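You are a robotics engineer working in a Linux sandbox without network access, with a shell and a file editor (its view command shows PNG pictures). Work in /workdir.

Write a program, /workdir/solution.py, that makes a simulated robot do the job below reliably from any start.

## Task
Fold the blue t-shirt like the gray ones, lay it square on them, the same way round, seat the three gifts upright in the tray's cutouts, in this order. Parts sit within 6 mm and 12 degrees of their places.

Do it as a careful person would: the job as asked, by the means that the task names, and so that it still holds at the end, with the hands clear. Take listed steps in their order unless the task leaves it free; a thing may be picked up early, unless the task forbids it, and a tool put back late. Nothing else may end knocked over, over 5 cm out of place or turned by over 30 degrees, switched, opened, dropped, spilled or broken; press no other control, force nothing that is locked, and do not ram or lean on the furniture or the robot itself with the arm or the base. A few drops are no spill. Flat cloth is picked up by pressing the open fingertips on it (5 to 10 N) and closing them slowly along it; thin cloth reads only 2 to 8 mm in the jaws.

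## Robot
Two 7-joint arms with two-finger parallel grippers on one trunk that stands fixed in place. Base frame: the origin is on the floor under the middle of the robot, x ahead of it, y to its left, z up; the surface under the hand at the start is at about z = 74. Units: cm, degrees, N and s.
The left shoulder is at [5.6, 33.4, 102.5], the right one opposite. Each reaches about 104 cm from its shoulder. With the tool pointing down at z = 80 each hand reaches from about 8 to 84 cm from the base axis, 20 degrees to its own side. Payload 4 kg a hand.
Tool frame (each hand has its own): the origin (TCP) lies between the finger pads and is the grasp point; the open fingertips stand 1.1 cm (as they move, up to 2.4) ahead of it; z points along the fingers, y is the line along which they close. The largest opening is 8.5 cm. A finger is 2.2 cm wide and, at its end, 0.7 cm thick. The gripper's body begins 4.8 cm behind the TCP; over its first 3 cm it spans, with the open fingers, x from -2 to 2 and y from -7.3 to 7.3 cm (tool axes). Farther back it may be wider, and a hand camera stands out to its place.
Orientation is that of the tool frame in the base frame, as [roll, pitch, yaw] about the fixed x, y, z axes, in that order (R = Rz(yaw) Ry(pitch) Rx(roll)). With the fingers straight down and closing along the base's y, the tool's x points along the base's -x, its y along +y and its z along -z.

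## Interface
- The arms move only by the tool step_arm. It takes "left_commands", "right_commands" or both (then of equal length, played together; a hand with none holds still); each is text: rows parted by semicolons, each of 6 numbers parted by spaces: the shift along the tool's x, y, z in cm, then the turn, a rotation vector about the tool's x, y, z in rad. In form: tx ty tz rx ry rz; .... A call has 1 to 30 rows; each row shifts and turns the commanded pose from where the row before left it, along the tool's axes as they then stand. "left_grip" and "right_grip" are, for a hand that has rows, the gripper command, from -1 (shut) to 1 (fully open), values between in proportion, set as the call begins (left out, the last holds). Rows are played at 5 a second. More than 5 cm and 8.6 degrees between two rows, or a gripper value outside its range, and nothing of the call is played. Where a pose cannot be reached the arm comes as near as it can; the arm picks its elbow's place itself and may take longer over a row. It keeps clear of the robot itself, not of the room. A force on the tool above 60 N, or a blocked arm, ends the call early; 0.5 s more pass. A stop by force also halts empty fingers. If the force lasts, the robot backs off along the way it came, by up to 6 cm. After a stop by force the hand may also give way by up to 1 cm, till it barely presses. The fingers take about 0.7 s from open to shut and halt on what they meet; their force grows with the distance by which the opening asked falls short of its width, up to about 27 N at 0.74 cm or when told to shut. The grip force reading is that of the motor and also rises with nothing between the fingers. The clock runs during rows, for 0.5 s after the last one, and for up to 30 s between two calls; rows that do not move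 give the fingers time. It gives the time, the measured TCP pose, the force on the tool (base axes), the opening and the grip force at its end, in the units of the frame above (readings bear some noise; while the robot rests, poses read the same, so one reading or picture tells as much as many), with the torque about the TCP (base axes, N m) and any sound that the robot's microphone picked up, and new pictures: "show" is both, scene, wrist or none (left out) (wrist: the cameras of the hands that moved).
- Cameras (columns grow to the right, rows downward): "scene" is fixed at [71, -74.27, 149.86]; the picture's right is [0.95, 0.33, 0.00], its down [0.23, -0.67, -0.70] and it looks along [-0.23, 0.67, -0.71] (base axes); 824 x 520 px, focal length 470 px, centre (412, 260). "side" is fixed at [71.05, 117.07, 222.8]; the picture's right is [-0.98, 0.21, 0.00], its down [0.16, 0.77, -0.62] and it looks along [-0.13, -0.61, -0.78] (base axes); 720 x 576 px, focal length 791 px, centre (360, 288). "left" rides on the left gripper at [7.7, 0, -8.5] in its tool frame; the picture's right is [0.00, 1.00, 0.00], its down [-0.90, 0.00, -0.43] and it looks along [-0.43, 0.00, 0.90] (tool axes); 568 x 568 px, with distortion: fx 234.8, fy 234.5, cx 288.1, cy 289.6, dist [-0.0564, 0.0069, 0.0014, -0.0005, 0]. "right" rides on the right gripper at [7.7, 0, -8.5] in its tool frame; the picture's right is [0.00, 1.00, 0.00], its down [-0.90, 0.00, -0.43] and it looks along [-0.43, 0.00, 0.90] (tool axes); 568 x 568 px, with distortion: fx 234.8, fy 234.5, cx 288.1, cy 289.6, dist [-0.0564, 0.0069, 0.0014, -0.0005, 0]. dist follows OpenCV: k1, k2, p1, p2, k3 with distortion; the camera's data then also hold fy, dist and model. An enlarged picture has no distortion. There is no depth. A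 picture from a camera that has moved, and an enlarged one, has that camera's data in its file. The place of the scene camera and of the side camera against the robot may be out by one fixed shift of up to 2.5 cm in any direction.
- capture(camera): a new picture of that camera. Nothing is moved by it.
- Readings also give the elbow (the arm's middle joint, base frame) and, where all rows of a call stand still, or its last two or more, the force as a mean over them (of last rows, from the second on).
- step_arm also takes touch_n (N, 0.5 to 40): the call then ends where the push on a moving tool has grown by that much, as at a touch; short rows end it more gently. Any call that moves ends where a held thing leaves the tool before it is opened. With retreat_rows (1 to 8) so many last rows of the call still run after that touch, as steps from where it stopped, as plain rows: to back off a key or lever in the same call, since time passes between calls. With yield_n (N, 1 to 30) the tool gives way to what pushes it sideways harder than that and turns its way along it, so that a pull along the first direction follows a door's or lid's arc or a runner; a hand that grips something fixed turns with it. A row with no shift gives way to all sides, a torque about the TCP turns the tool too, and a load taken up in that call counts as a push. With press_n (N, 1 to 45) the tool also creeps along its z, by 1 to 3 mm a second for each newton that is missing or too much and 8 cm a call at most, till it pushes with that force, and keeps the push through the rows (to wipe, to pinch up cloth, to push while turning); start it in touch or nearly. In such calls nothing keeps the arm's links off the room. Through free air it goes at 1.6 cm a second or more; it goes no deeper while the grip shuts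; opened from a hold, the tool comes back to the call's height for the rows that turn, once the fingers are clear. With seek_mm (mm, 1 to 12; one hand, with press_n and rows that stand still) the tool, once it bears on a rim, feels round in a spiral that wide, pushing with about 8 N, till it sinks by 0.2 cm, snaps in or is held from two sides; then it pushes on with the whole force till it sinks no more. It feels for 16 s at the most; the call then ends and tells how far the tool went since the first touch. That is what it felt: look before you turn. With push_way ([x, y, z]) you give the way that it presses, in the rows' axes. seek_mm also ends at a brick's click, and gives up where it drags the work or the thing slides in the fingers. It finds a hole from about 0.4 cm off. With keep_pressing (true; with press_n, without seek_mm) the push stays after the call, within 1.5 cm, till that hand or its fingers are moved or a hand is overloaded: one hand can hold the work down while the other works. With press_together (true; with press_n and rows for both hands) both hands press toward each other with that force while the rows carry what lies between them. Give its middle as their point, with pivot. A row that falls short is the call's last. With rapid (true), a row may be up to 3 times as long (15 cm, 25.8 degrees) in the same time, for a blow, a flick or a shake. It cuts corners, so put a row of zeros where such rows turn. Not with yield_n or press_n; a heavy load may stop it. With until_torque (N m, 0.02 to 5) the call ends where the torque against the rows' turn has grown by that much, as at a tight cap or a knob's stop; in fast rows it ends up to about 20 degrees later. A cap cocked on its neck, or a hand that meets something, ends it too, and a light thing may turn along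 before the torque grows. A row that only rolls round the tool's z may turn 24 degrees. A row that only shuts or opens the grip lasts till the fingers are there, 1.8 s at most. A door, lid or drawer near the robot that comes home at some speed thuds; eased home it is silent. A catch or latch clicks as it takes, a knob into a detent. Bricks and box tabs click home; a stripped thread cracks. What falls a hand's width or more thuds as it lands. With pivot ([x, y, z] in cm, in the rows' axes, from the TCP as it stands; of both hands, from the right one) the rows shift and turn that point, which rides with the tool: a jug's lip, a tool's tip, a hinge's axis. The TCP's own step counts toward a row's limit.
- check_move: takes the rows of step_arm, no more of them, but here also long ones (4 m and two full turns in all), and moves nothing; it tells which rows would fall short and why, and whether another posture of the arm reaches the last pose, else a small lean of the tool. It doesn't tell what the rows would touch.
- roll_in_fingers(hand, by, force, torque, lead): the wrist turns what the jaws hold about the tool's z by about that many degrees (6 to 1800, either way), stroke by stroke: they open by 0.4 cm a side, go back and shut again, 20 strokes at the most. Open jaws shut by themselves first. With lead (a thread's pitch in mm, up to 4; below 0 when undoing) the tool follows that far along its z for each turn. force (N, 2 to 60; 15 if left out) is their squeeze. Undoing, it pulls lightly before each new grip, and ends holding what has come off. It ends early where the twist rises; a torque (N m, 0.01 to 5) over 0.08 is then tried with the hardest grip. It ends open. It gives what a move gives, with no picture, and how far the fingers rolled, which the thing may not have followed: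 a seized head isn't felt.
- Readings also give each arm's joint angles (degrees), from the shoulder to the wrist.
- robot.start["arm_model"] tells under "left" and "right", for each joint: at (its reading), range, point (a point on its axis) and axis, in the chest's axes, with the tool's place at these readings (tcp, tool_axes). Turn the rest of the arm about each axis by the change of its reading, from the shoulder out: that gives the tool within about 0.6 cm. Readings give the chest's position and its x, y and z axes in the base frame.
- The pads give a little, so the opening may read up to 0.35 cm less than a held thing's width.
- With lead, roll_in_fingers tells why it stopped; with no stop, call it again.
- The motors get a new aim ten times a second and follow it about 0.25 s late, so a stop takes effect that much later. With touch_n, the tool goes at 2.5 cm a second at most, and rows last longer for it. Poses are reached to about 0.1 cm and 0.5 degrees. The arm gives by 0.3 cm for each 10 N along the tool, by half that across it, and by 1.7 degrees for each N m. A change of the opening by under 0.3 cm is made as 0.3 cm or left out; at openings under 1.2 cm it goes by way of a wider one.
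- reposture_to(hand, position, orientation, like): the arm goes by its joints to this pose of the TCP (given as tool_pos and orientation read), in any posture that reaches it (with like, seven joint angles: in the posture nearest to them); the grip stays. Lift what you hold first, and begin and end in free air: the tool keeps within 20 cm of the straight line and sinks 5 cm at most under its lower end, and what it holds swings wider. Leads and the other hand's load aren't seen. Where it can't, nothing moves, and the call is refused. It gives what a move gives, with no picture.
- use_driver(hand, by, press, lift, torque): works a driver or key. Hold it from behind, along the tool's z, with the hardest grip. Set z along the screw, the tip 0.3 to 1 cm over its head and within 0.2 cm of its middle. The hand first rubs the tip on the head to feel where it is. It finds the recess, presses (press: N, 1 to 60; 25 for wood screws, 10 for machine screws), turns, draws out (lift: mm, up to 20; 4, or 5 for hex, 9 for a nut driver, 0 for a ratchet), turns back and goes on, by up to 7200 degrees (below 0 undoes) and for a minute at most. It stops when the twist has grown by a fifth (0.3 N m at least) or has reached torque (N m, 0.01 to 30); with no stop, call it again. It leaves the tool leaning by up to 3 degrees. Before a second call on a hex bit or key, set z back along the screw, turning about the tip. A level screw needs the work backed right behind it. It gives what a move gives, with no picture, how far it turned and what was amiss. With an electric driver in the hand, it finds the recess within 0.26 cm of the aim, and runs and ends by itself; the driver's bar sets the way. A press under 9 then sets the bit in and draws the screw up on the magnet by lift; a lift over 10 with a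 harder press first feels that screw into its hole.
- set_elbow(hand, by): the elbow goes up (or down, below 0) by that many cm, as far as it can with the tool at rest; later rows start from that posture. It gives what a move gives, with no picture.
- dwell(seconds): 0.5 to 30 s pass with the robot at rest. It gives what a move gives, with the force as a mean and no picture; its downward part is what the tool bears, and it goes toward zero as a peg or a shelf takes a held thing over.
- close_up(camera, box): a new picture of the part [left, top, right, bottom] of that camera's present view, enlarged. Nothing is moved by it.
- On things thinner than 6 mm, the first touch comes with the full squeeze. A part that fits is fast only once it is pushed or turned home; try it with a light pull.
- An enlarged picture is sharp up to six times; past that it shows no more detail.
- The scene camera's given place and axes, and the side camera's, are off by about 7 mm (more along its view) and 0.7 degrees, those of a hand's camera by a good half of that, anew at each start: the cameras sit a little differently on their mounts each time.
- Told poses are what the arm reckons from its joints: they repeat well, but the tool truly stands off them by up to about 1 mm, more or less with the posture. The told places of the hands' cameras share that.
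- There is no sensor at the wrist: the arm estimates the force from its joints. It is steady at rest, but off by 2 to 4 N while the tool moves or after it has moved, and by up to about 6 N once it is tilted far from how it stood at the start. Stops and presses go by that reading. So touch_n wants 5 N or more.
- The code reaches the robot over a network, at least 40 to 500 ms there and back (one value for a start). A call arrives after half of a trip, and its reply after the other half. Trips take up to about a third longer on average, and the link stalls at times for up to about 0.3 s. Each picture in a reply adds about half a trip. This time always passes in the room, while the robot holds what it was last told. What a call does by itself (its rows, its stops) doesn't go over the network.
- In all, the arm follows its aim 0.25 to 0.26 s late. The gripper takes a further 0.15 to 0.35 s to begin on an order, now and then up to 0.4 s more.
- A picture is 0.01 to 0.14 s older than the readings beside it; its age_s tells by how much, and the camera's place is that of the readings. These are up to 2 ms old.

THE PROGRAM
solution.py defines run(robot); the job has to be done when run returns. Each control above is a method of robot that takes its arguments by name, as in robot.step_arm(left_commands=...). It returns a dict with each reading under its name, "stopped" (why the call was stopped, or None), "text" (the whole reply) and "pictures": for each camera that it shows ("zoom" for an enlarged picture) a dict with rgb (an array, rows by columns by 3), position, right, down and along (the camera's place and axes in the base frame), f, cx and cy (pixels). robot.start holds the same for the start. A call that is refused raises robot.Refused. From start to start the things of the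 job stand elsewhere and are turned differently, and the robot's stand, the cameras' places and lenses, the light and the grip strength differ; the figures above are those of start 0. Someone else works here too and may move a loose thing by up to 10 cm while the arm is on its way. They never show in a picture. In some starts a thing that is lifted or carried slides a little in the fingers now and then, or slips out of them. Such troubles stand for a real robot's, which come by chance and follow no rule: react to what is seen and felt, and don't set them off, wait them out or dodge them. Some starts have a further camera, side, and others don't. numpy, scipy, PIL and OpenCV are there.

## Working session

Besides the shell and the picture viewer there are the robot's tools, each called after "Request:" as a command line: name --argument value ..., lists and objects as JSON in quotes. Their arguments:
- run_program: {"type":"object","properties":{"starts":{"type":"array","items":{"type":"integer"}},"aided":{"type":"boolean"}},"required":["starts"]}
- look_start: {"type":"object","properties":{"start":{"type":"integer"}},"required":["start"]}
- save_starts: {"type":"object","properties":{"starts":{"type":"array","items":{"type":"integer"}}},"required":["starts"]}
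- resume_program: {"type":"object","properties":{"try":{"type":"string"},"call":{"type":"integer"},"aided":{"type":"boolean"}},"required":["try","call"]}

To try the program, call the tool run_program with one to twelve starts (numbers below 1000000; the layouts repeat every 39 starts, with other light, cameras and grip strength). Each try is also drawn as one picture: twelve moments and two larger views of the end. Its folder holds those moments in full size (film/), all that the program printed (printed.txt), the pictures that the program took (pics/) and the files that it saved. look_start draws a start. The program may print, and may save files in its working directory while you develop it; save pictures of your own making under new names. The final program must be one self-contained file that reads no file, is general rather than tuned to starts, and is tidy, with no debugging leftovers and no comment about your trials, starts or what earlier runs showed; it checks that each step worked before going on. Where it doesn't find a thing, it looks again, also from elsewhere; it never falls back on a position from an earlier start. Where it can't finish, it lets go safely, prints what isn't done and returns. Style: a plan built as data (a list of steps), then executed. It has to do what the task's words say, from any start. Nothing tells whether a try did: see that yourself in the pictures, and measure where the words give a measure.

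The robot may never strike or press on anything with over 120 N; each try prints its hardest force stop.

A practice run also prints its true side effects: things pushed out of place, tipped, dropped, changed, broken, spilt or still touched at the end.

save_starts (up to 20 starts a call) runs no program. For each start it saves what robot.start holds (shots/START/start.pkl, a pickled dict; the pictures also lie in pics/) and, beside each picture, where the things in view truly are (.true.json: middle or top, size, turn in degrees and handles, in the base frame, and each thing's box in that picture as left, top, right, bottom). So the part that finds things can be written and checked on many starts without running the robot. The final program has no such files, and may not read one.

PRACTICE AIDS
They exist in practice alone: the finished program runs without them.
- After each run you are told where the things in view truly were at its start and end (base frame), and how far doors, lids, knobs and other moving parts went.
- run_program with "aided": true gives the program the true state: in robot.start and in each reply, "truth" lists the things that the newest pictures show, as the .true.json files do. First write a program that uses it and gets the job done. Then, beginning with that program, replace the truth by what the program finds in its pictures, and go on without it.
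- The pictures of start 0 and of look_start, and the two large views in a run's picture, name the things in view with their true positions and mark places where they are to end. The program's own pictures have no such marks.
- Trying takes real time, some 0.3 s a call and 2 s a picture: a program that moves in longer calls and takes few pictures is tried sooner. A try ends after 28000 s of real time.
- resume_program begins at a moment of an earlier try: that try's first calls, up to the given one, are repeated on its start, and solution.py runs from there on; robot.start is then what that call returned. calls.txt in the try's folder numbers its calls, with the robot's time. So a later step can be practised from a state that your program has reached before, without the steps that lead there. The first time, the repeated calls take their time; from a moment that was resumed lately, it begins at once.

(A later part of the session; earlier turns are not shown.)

View /workdir/v/a.png

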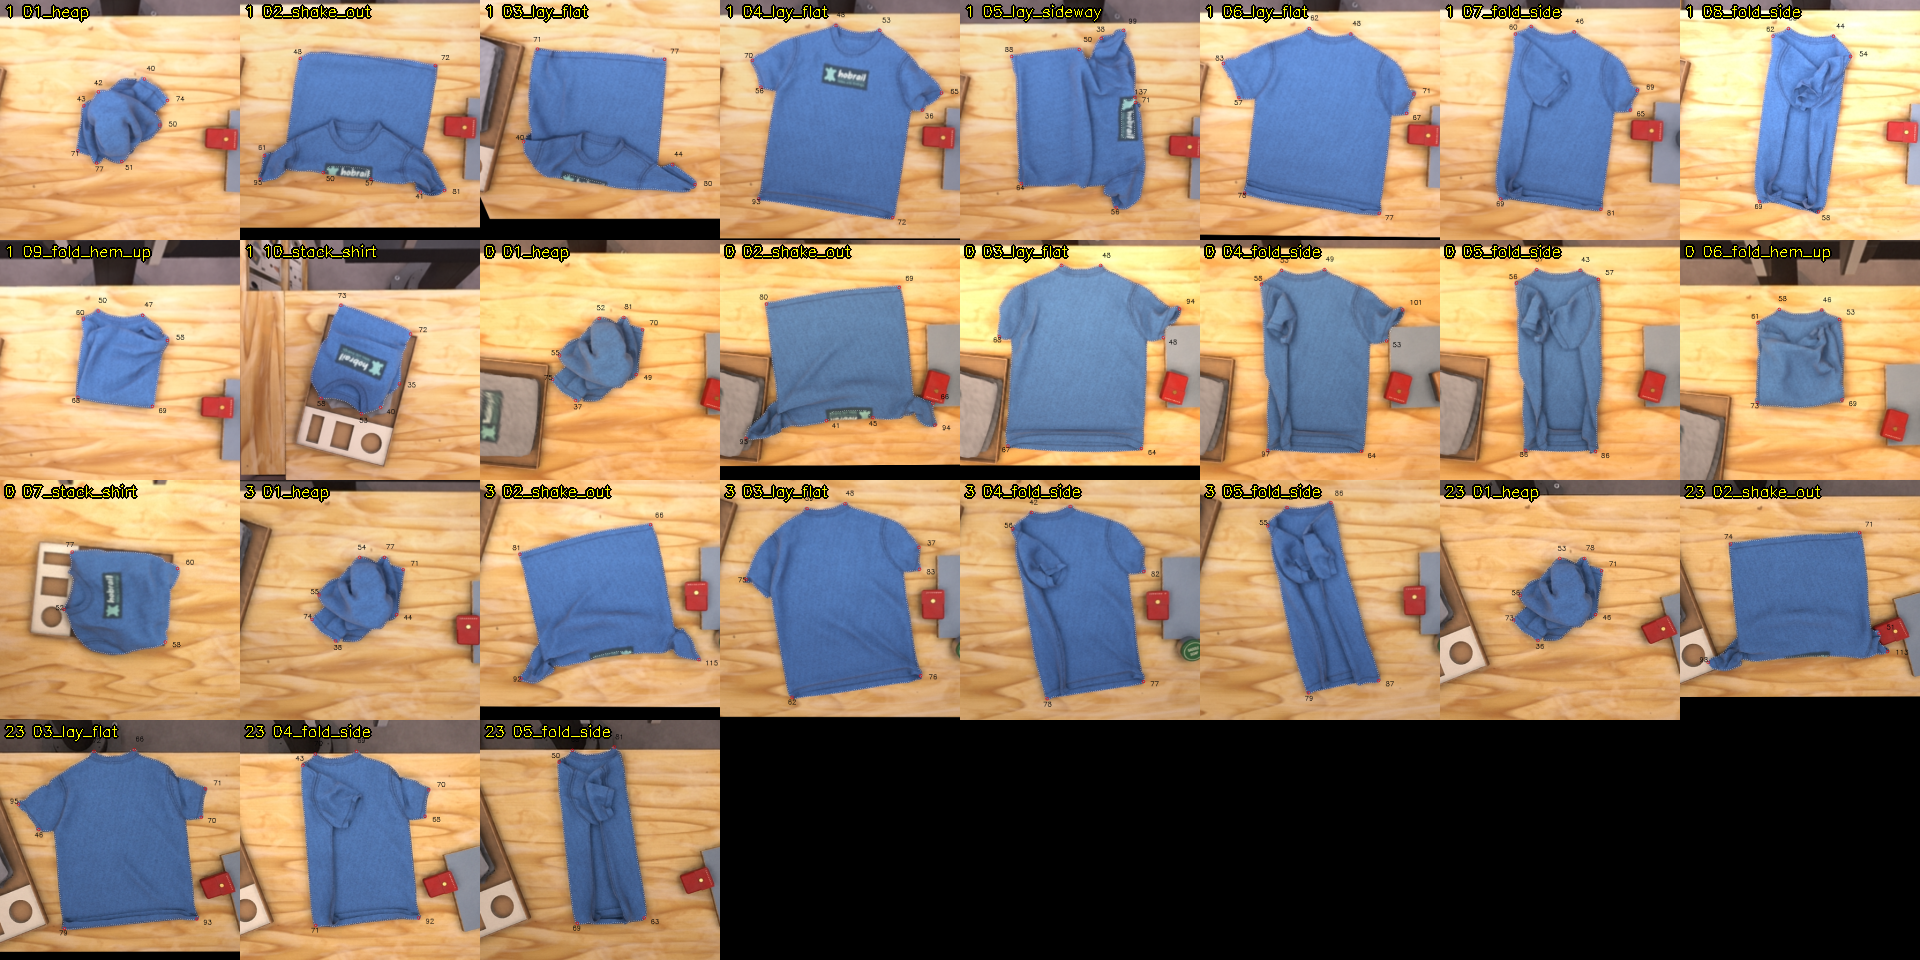

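View /workdir/v/b.png

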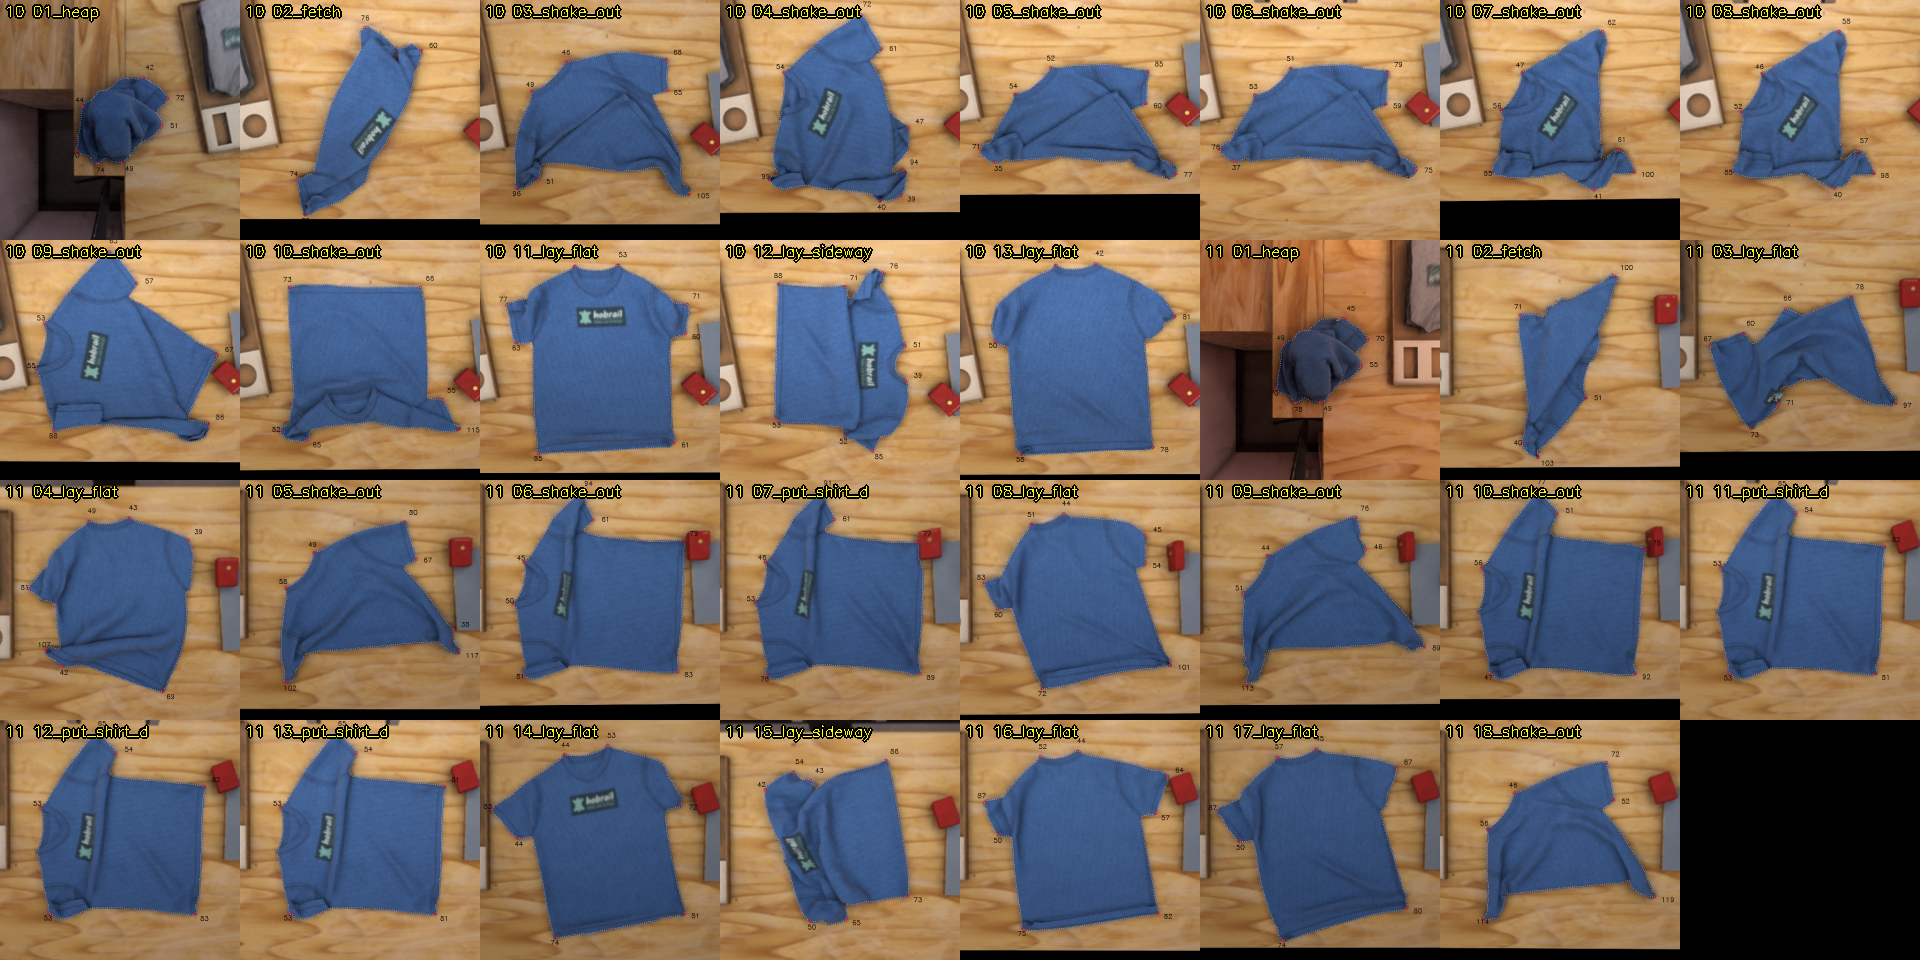

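```bash
cd /workdir; wc -l src/*.py; cat src/a_core.py
```

```text
  281 src/a_core.py
  168 src/b_view.py
   75 src/c_table.py
   94 src/d_shirt.py
  129 src/e_cloth.py
   59 src/f_job.py
  226 src/g_fold.py
 1032 total
import math
from dataclasses import dataclass
from itertools import combinations, islice

import cv2
import numpy as np
from scipy import ndimage, optimize
from scipy.spatial import cKDTree
from scipy.spatial.transform import Rotation

# Lengths are in cm, angles in degrees, forces in N; all places are in the base frame.
TABLE = 74.0
HANDS = ("left", "right")
SIDE = {"left": 1.0, "right": -1.0}
SHOULDER = {"left": np.array([6.0, 33.0, 102.5]), "right": np.array([6.0, -33.0, 102.5])}
UPPER_ARM, FOREARM, WRIST_TO_TCP = 42.1, 31.4, 31.0
FULL_OPENING = 8.5
CAMERA_PLACE = np.array([7.7, 0.0, -8.5])                                     # in the tool frame
CAMERA_AXES = np.array([[0, 1, 0], [-0.902, 0, -0.432], [-0.432, 0, 0.902]]).T  # right, down, along
FINGER_SLOPE = 0.075        # a hand camera sees its own fingers only farther down than this


class Trouble(Exception):
    """A step did not work out."""


# ---------------------------------------------------------------- geometry

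def unit(v):
    return np.asarray(v, float) / np.linalg.norm(v)


def way(angle):
    return np.array([math.cos(math.radians(angle)), math.sin(math.radians(angle))])


def bearing(v):
    return math.degrees(math.atan2(v[1], v[0]))


def wrap(angle, period=360.0):
    return (angle + period / 2) % period - period / 2


def dist(a, b):
    return float(np.linalg.norm(np.subtract(a, b)))


def at(xy, z):
    return np.array([xy[0], xy[1], z], float)


def turn_about(axis, angle):
    return Rotation.from_rotvec(unit(axis) * math.radians(angle)).as_matrix()


@dataclass
class Frame:
    """A place and heading on the table: u runs along the heading, v to its left."""
    origin: np.ndarray
    angle: float

    def to_base(self, uv):
        return self.origin + np.asarray(uv, float) @ np.array([way(self.angle), way(self.angle + 90)])

    def to_local(self, xy):
        return (np.asarray(xy, float) - self.origin) @ np.array([way(self.angle), way(self.angle + 90)]).T


# ---------------------------------------------------------------- tool poses

UPRIGHT = np.zeros(2)
MOST_YAW = 125.0            # the wrist turns this far from the arm's own heading
ARM_RADII = np.array([9.5] * 6 + [6.3, 6.0, 6.0, 5.5, 5.0, 4.0])


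def lean_turn(lean):
    return Rotation.from_rotvec(np.radians([lean[1], -lean[0], 0.0])).as_matrix()


class Pose:
    """A tool pose: fingers down with the camera on the side `yaw`, then leant to point along `lean` (degrees)."""

    def __init__(self, p, yaw=0.0, lean=UPRIGHT, ahead=0.0):
        self.yaw, self.lean = float(yaw), np.asarray(lean, float)
        (c, s) = way(yaw)
        self.R = lean_turn(lean) @ np.array([[c, s, 0.0], [s, -c, 0.0], [0.0, 0.0, -1.0]])
        self.p = np.asarray(p, float) - ahead * self.R[:, 2]

    @classmethod
    def from_axes(cls, hand, p, axes):
        lean = math.degrees(math.acos(np.clip(-axes[2, 2], -1, 1))) * way(bearing(axes[:, 2]))
        heading = outward(hand, p)
        return cls(p, heading + wrap(bearing(lean_turn(lean).T @ axes[:, 0]) - heading), lean)

    def point(self, ahead):
        return self.p + ahead * self.R[:, 2]

    def shifted(self, by):
        return Pose(self.p + np.asarray(by, float), self.yaw, self.lean)

    def raised(self, by):
        return self.shifted([0, 0, by])

    def towards(self, other, share):
        return Pose(*(a + share * (b - a) for a, b in ((self.p, other.p), (self.yaw, other.yaw), (self.lean, other.lean))))

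    def angle_to(self, other):
        return math.hypot(other.yaw - self.yaw, dist(other.lean, self.lean))


def outward(hand, point):
    return bearing(np.subtract(point[:2], SHOULDER[hand][:2]))


def allowed_yaw(hand, point, yaw):
    heading = outward(hand, point)
    return float(np.clip(yaw, heading - MOST_YAW, heading + MOST_YAW))


def tips_ahead(opening):
    """How far the fingertips stand ahead of the TCP at this opening."""
    return math.sqrt(5.7 ** 2 - (opening / 2 - 0.55) ** 2) - 3.27


def arm_at(hand, pose):
    """Centres of balls that hold the arm and its camera, elbow up; and whether it takes the pose with a margin."""
    along, camera = pose.R[:, 2], pose.p + pose.R @ CAMERA_PLACE
    wrist = pose.point(-WRIST_TO_TCP)
    reach = wrist - SHOULDER[hand]
    span = np.linalg.norm(reach)
    drop = math.acos(np.clip((span ** 2 + FOREARM ** 2 - UPPER_ARM ** 2) / (2 * span * FOREARM), -1, 1))
    slope = math.asin(reach[2] / span) - drop
    forearm = at(unit(reach[:2]) * math.cos(slope), math.sin(slope))
    elbow = wrist - FOREARM * forearm
    balls = np.vstack([np.linspace(SHOULDER[hand], elbow, 5)[2:], np.linspace(elbow, wrist, 5)[1:-1],
                       np.linspace(wrist, pose.point(-6), 5), camera])
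    return balls, 27.0 < span < 70.5 and forearm @ along > math.cos(math.radians(106)) and camera[2] > TABLE + 8


def within_reach(hand, pose):
    return arm_at(hand, pose)[1]


def cheapest(offers):
    """From each hand's (cost, pose) offers, the poses within reach that cost least with the arms kept apart."""
    def usable(hand):
        for cost, pose in sorted(offers[hand], key=lambda offer: offer[0]):
            balls, reached = arm_at(hand, pose)
            if reached or len(offers[hand]) == 1:
                yield cost, pose, balls

    for count in (1, 70):
        entries = [list(islice(usable(hand), count)) for hand in HANDS]
        if not all(entries):
            raise Trouble("a place is out of reach")
        costs, poses, balls = ([[entry[k] for entry in own] for own in entries] for k in range(3))
        gaps = np.linalg.norm(np.array(balls[0])[:, None, :, None] - np.array(balls[1])[None, :, None, :], axis=-1)
        overlap = np.maximum(ARM_RADII[:, None] + ARM_RADII - gaps, 0).max((2, 3))
        if not overlap.any():
            break
    total = np.add.outer(*costs) + 15 * overlap
    best = np.unravel_index(total.argmin(), total.shape)
    return {hand: own[k] for hand, own, k in zip(HANDS, poses, best)}, float(total.min())


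def leaning_offers(hand, point, yaw, wish=UPRIGHT, before=UPRIGHT, ahead=0.0):
    """Poses at a point in all kinds of lean, priced by how far that is from the wish and from the one before."""
    leans = [wish, before] + [size * way(outward(hand, point)) for size in range(0, 70, 3)]
    leans += [size * way(angle) for size in range(10, 51, 10) for angle in range(0, 360, 30)]
    yaw = allowed_yaw(hand, point, yaw)
    return [(dist(lean, wish) + 0.5 * dist(lean, before), Pose(point, yaw, lean, ahead)) for lean in leans]


# ---------------------------------------------------------------- the robot

class Arms:
    """Moves the hands along poses of the base frame and keeps the newest readings."""

    def __init__(self, robot):
        self.robot = robot
        self.reading = robot.start
        self.aim = {hand: self.pose(hand) for hand in HANDS}

    def pose(self, hand):
        axes = Rotation.from_euler("xyz", self.reading[hand + "_orientation"], degrees=True).as_matrix()
        return Pose.from_axes(hand, self.reading[hand + "_tool_pos"], axes)

    def width(self, hand):
        return self.reading[hand + "_gripper_width"]

    def force(self, hand):
        return np.array(self.reading[hand + "_force"], float)

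    def _rows(self, hand, poses):
        rows, before = [], self.aim[hand]
        for pose in poses:
            twist = Rotation.from_matrix(before.R.T @ pose.R).as_rotvec()
            rows.append(" ".join(f"{x:.5f}" for x in (*before.R.T @ (pose.p - before.p), *twist)))
            before = pose
        return "; ".join(rows)

    def play(self, tracks, openings=None, **options):
        """Plays one pose a row for each hand; returns why it ended early, or None."""
        count = max(len(track) for track in tracks.values())
        for first in range(0, count, 30):
            call = dict(options)
            for hand, track in tracks.items():
                poses = (track + track[-1:] * count)[first:min(first + 30, count)]
                call[hand + "_commands"] = self._rows(hand, poses)
                self.aim[hand] = poses[-1]
                if openings and hand in openings:
                    call[hand + "_grip"] = float(np.clip(2 * openings[hand] / FULL_OPENING - 1, -1, 1))
            self.reading = self.robot.step_arm(**call)
            stopped = self.reading["stopped"] or ("out of reach" in self.reading["text"] and "fell short") or None
            if stopped or "press_n" in options:
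                self.aim.update({hand: self.pose(hand) for hand in tracks})
            if stopped:
                return stopped
        return None

    def move(self, routes, openings=None, step=4.5, **options):
        """Takes each hand along its route, a pose or a list of poses, keeping the hands in time."""
        routes = {hand: [route] if isinstance(route, Pose) else route for hand, route in routes.items()}
        tracks = {hand: [] for hand in routes}
        before = {hand: self.aim[hand] for hand in routes}
        for leg in range(max(len(route) for route in routes.values())):
            goal = {hand: route[min(leg, len(route) - 1)] for hand, route in routes.items()}
            rows = max(max(dist(before[hand].p, goal[hand].p) / step, before[hand].angle_to(goal[hand]) / 7.5)
                       for hand in routes)
            rows = max(1, math.ceil(rows))
            for hand in routes:
                tracks[hand] += [before[hand].towards(goal[hand], (k + 1) / rows) for k in range(rows)]
            before = goal
        return self.play(tracks, openings, **options)

    def routes(self, paths, ahead=0.0, keep_lean=False):
        """Poses for paths[hand], a list of (point, yaw), leant as far as the reach and the other arm demand."""
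        before = dict(self.aim)
        wish = {hand: before[hand].lean if keep_lean else UPRIGHT for hand in paths}
        routes = {hand: [] for hand in paths}
        for legs in zip(*paths.values()):
            goals = dict(zip(paths, legs))
            starts = {hand: (before[hand].point(ahead), before[hand].yaw) for hand in paths}
            pieces = max(1, *(math.ceil(dist(starts[hand][0], goals[hand][0]) / 14) for hand in paths))
            for share in np.arange(1, pieces + 1) / pieces:
                offers = {hand: [(0.0, before[hand])] for hand in HANDS}
                for hand in paths:
                    point, yaw = (a + share * (b - a) for a, b in zip(starts[hand], goals[hand]))
                    offers[hand] = leaning_offers(hand, point, yaw, wish[hand], before[hand].lean, ahead)
                before = cheapest(offers)[0]
                for hand in paths:
                    routes[hand].append(before[hand])
        return routes

    def go(self, routes, openings=None, **options):
        """A move through free air that has to arrive."""
        stopped = self.move(routes, openings, **options)
        if stopped == "fell short":
            stopped = self.move({hand: route if isinstance(route, Pose) else route[-1]
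                                 for hand, route in routes.items()}, openings, **options)
        if stopped:
            raise Trouble(f"a move ended early: {stopped}")

    def grip(self, openings, rows=4, **options):
        """Sets the openings while the hands hold their place."""
        tracks = {hand: [self.aim[hand].raised(0.02 * (k % 2)) for k in range(rows)] for hand in openings}
        return self.play(tracks, openings, **options)

    def reposture(self, hand, pose):
        """Goes to a pose by the joints, into the posture with the elbow up and a little outward."""
        angles = Rotation.from_matrix(pose.R).as_euler("xyz", degrees=True)
        self.reading = self.robot.reposture_to(hand=hand, position=pose.p.tolist(), orientation=angles.tolist(),
                                               like=[-5, 20, -15, 75, 5, 85, 0])
        self.aim[hand] = self.pose(hand)

    def picture(self, camera):
        return self.robot.capture(camera=camera)["pictures"][camera]

    def close_up(self, camera, box):
        return self.robot.close_up(camera=camera, box=[int(x) for x in box])["pictures"]["zoom"]
```

```bash
cd /workdir; cat src/b_view.py src/c_table.py
```

```text
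# ---------------------------------------------------------------- pictures

class View:
    """A picture with its camera's model, and its colours told relative to the table's wood."""

    def __init__(self, picture, wood, mount=np.zeros(6)):
        self.rgb = picture["rgb"]
        self.focal = np.array([picture["f"], picture.get("fy", picture["f"])])
        self.centre = np.array([picture["cx"], picture["cy"]])
        self.lens = np.zeros(5) if picture.get("dist") is None else np.asarray(picture["dist"], float)
        self.told = (np.asarray(picture["position"], float),
                     np.array([picture["right"], picture["down"], picture["along"]], float).T)
        self.remount(mount)
        light = cv2.GaussianBlur(self.rgb.astype(np.float32), (0, 0), 0.8) + 1
        red, green, blue = np.moveaxis(np.log(light / np.float32(wood)), -1, 0)
        self.blue, self.green, self.bright = blue - red, green - (red + blue) / 2, green

    def remount(self, mount):
        """Applies the camera's error on its mount: a shift (cm) and a turn (degrees) in its own axes."""
        position, axes = self.told
        self.position = position + axes @ mount[:3]
        self.axes = axes @ Rotation.from_rotvec(np.radians(mount[3:])).as_matrix()

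    def _bend(self, x, y):
        k1, k2, p1, p2, k3 = self.lens
        r2 = x * x + y * y
        gain = 1 + r2 * (k1 + r2 * (k2 + r2 * k3))
        return np.stack([x * gain + 2 * p1 * x * y + p2 * (r2 + 2 * x * x),
                         y * gain + 2 * p2 * x * y + p1 * (r2 + 2 * y * y)], -1)

    def project(self, points):
        seen = (np.asarray(points, float) - self.position) @ self.axes
        depth = np.maximum(seen[..., 2], 1e-3)
        x, y = np.clip(seen[..., 0] / depth, -2, 2), np.clip(seen[..., 1] / depth, -2, 2)
        return self.centre + self.focal * self._bend(x, y)

    def rays(self, pixels):
        bent = (np.asarray(pixels, float) - self.centre) / self.focal
        straight = bent.copy()
        for _ in range(10):
            straight += bent - self._bend(straight[..., 0], straight[..., 1])
        return np.concatenate([straight, np.ones_like(straight[..., :1])], -1) @ self.axes.T

    def on_plane(self, pixels, z):
        rays = self.rays(pixels)
        return self.position[:2] + rays[..., :2] * ((z - self.position[2]) / rays[..., 2:])

    def clear(self, pixels):
        """Which pixels lie in the picture and above the fingers."""
        inside = (pixels >= 0).all(-1) & (pixels <= np.array(self.rgb.shape[1::-1]) - 1).all(-1)
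        return inside & ((pixels[..., 1] - self.centre[1]) / self.focal[1] < FINGER_SLOPE)

    def sample(self, layer, points):
        pixels = self.project(points)
        return ndimage.map_coordinates(layer, [pixels[..., 1], pixels[..., 0]], order=1, mode="nearest")


class Chart:
    """The views' colours drawn onto a level plane; each cell comes from the camera most nearly above it."""

    def __init__(self, views, z, low, high, cells_per_cm):
        self.low, self.scale = np.asarray(low, float), cells_per_cm
        shape = np.round((np.asarray(high) - self.low) * cells_per_cm).astype(int)
        self.xy = self.low + np.stack(np.indices(shape), -1) / cells_per_cm
        points = np.concatenate([self.xy, np.full((*shape, 1), z)], -1)
        layers, nearest = np.zeros((3, *shape), np.float32), np.full(shape, np.inf)
        for view in views:
            pixels = view.project(points)
            off = np.linalg.norm(self.xy - view.position[:2], axis=-1)
            better = view.clear(pixels) & (off < nearest)
            nearest[better] = off[better]
            for layer, source in zip(layers, (view.blue, view.green, view.bright)):
                layer[better] = cv2.remap(source, pixels.astype(np.float32), None, cv2.INTER_LINEAR)[better]
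        self.blue, self.green, self.bright = layers
        self.seen = np.isfinite(nearest)

    def disc(self, diameter):
        size = int(diameter * self.scale) | 1
        return cv2.getStructuringElement(cv2.MORPH_ELLIPSE, (size, size))

    def opened(self, mask, diameter):
        return cv2.morphologyEx(mask.astype(np.uint8), cv2.MORPH_OPEN, self.disc(diameter)) > 0

    def closed(self, mask, diameter):
        return cv2.morphologyEx(mask.astype(np.uint8), cv2.MORPH_CLOSE, self.disc(diameter)) > 0

    def area(self, mask):
        return mask.sum() / self.scale ** 2

    def patches(self, mask, least):
        """The mask's connected patches of at least that area, largest first."""
        count, labels, stats, _ = cv2.connectedComponentsWithStats((mask & self.seen).astype(np.uint8), connectivity=4)
        order = sorted(range(1, count), key=lambda k: -stats[k, cv2.CC_STAT_AREA])
        return [labels == k for k in order if stats[k, cv2.CC_STAT_AREA] >= least * self.scale ** 2]

    def sample(self, layer, xy):
        cells = (np.asarray(xy, float) - self.low) * self.scale
        return ndimage.map_coordinates(layer.astype(np.float32), np.moveaxis(cells, -1, 0), order=1, mode="nearest")

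    def filled(self, polygon):
        mask = np.zeros(self.seen.shape, np.uint8)
        cv2.fillPoly(mask, [np.round((polygon - self.low) * self.scale)[:, ::-1].astype(np.int32)], 1)
        return mask > 0

    def outline(self, mask, spacing=0.25):
        """The patch's outer edge, anticlockwise, in even steps."""
        contours, _ = cv2.findContours(mask.astype(np.uint8), cv2.RETR_EXTERNAL, cv2.CHAIN_APPROX_NONE)
        ring = self.low + max(contours, key=len)[:, 0, ::-1] / self.scale
        ring = ndimage.gaussian_filter1d(ring, 1.2, axis=0, mode="wrap")
        if cv2.contourArea(ring.astype(np.float32), oriented=True) < 0:
            ring = ring[::-1]
        return along_ring(ring, spacing)


def along_ring(ring, spacing):
    ring = np.vstack([ring, ring[:1]])
    run = np.concatenate([[0], np.cumsum(np.linalg.norm(np.diff(ring, axis=0), axis=1))])
    marks = np.arange(0, run[-1], spacing)
    return np.stack([np.interp(marks, run, ring[:, k]) for k in range(ring.shape[1])], -1)


def rectangle(length, width):
    return np.array([[1, 1], [-1, 1], [-1, -1], [1, -1]]) * np.array([length, width]) / 2


def tight_box(points):
    """The smallest rectangle round the points: its frame (heading along the longer side), length and width."""
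    middle, (a, b), angle = cv2.minAreaRect(np.asarray(points, np.float32))
    return Frame(np.array(middle), angle if a >= b else angle + 90), max(a, b), min(a, b)


def wood_colour(picture):
    """The colour that this camera gives to the table top."""
    view = View(picture, np.ones(3))
    x, y = np.meshgrid(np.arange(34.0, 70.0), np.arange(-25.0, 25.0) + view.position[1])
    points = np.stack([x, y, np.full(x.shape, TABLE)], -1).reshape(-1, 3)
    pixels = view.project(points)
    pixels = np.round(pixels[view.clear(pixels)]).astype(int)
    colours = view.rgb[pixels[:, 1], pixels[:, 0]] + 1.0
    warmth = colours[:, 0] - colours[:, 2]
    return np.median(colours[warmth > np.percentile(warmth, 50)], axis=0)


class Eyes:
    """Takes pictures with the hand cameras."""

    def __init__(self, arms):
        self.arms = arms
        self.wood = {}
        self.mount = {hand: np.zeros(6) for hand in HANDS}

    def view(self, hand, picture=None):
        picture = picture or self.arms.picture(hand)
        if hand not in self.wood:
            self.wood[hand] = wood_colour(picture)
        return View(picture, self.wood[hand], self.mount[hand])

    def zoom(self, hand, points):
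        """An enlarged picture of the part of the hand's view that holds these points."""
        told, tool = self.arms.robot.start["pictures"][hand], self.arms.pose(hand)
        seen = ((np.asarray(points, float) - tool.p) @ tool.R - CAMERA_PLACE) @ CAMERA_AXES
        pixels = np.array([told["cx"], told["cy"]]) + told["f"] * seen[:, :2] / np.maximum(seen[:, 2:], 1.0)
        size = np.array(told["rgb"].shape[1::-1])
        low, high = np.clip(pixels.min(0), 0, size - 100), np.clip(pixels.max(0), 100, size)
        return self.view(hand, self.arms.close_up(hand, [*low, *np.maximum(high, low + 60)]))

    def zoom_on(self, hand, xy, radius):
        return self.zoom(hand, [at(np.add(xy, corner), TABLE + 1) for corner in rectangle(2 * radius, 2 * radius)])
# ---------------------------------------------------------------- seeing the table

SURVEYED = (14, -90), (98, 80)
NEUTRAL = 0.33              # gray, cream and blue things are bluer than this; wood and card are not
TRAY_SIZE = (35.0, 24.0)    # in the tray's frame, u points to the end with the cutouts
INSERT_MIDDLE, INSERT_SIZE, INSERT_TOP = (12.2, 0.0), (10.1, 23.2), TABLE + 1.55
PILE_MIDDLE, PILE_SIZE, PILE_TOP = (-5.2, 0.0), (22.9, 18.9), TABLE + 4.6
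CUTOUT_MIDDLES = {"tin": (12.3, 7.35), "purse": (12.3, -0.38), "brush": (12.3, -7.42)}


def in_box(uv, middle, size):
    return (np.abs(uv - middle) <= np.divide(size, 2)).all(-1)


def find_tray(views):
    """The tray's frame: where a light insert with three dark cutouts lies next to a light pile."""
    chart = Chart(views, INSERT_TOP, *SURVEYED, 2)
    light = np.where(chart.seen, np.where((chart.blue > NEUTRAL) & (chart.bright > -1.3), 1.0, -1.0), 0)
    cells = (np.stack(np.indices((97, 97)), -1) - 48) / chart.scale
    best = (0.0, None)
    for angle in range(-180, 180, 3):
        uv = Frame(np.zeros(2), angle).to_local(cells)
        holes = np.any([in_box(uv, middle, (4.4, 2.8)) for middle in CUTOUT_MIDDLES.values()], 0)
        rims = in_box(uv, INSERT_MIDDLE, INSERT_SIZE) & ~np.any(
            [in_box(uv, middle, (7.4, 5.4)) for middle in CUTOUT_MIDDLES.values()], 0)
        around = in_box(uv, (12.0, 0.0), (16.0, 29.0)) & ~in_box(uv, (0, 0), TRAY_SIZE)
        parts = (in_box(uv, PILE_MIDDLE, (14.0, 12.0)), 1), (rims, 1), (holes, -1), (around, -1)
        pattern = sum(sign * part / part.sum() for part, sign in parts) / len(parts)
        score = cv2.filter2D(light.astype(np.float32), -1, pattern.astype(np.float32), borderType=cv2.BORDER_CONSTANT)
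        cell = np.unravel_index(score.argmax(), score.shape)
        best = max(best, (score[cell], Frame(chart.xy[cell], angle)), key=lambda entry: entry[0])
    if best[0] < 0.7:
        raise Trouble("the tray is not in view")
    return best[1]


def find_pile(view, tray):
    """The frame of the gray pile, heading to its collar."""
    chart = Chart([view], PILE_TOP - 0.5, tray.origin - 25, tray.origin + 25, 4)
    uv = tray.to_local(chart.xy)
    gray = in_box(uv, PILE_MIDDLE, np.add(PILE_SIZE, (1.5, 4))) & (chart.blue > NEUTRAL + 0.1) & (chart.blue < SHIRT_BLUE)
    patches = chart.patches(chart.opened(chart.closed(gray, 1.0), 3.0), 250)
    if not patches:
        raise Trouble("the gray pile is not in view")
    uv = tray.to_local(chart.outline(patches[0]))
    back, (right, left) = np.percentile(uv[:, 0], 8), np.percentile(uv[:, 1], [10, 90])
    return Frame(tray.to_base([back + PILE_SIZE[0] / 2 - 0.6, (left + right) / 2]), tray.angle)


class Room:
    """How far each place on the table is from everything but the shirt."""

    def __init__(self, views, tray):
        self.chart = chart = Chart(views, TABLE + 1, *SURVEYED, 2)
        wood = (chart.blue < 0.58) & (np.abs(chart.green) < 0.28) & (chart.bright > -1.0)
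        shirt = cv2.dilate(chart.opened(chart.blue > SHIRT_BLUE, 3).astype(np.uint8), chart.disc(5)) > 0
        self.trayed = in_box(tray.to_local(chart.xy), (0, 0), TRAY_SIZE)
        free = ~chart.opened(~((wood | shirt) & chart.seen), 2.0) & ~self.trayed
        rows = free[:, np.abs(chart.xy[0, :, 1] - 8) < 22].mean(1) > 0.6
        self.near_edge = chart.xy[rows.argmax(), 0, 0]
        free[chart.xy[..., 0] < self.near_edge + 1.5] = True
        self.gap = (ndimage.distance_transform_edt(free) - ndimage.distance_transform_edt(~free)) / chart.scale

    def clearance(self, xy):
        return self.chart.sample(self.gap, xy)

    def place_for(self, outline):
        """The frame, near the robot and heading away from it, in which this outline has the most room."""
        def merit(frame):
            room = np.minimum(self.clearance(frame.to_base(outline)), 4.0)
            return (room.min() + 3 * room.mean() - 0.03 * abs(frame.origin[1]) - 0.1 * frame.origin[0]
                    - 0.05 * abs(frame.angle))
        nearest = max(self.near_edge + 1.0, 28.0)
        return max((Frame(np.array([x, y]), angle) for x in (nearest, nearest + 2) for y in np.arange(-10.0, 26.0)
                    for angle in (-10, -5, 0, 5, 10)), key=merit)
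```

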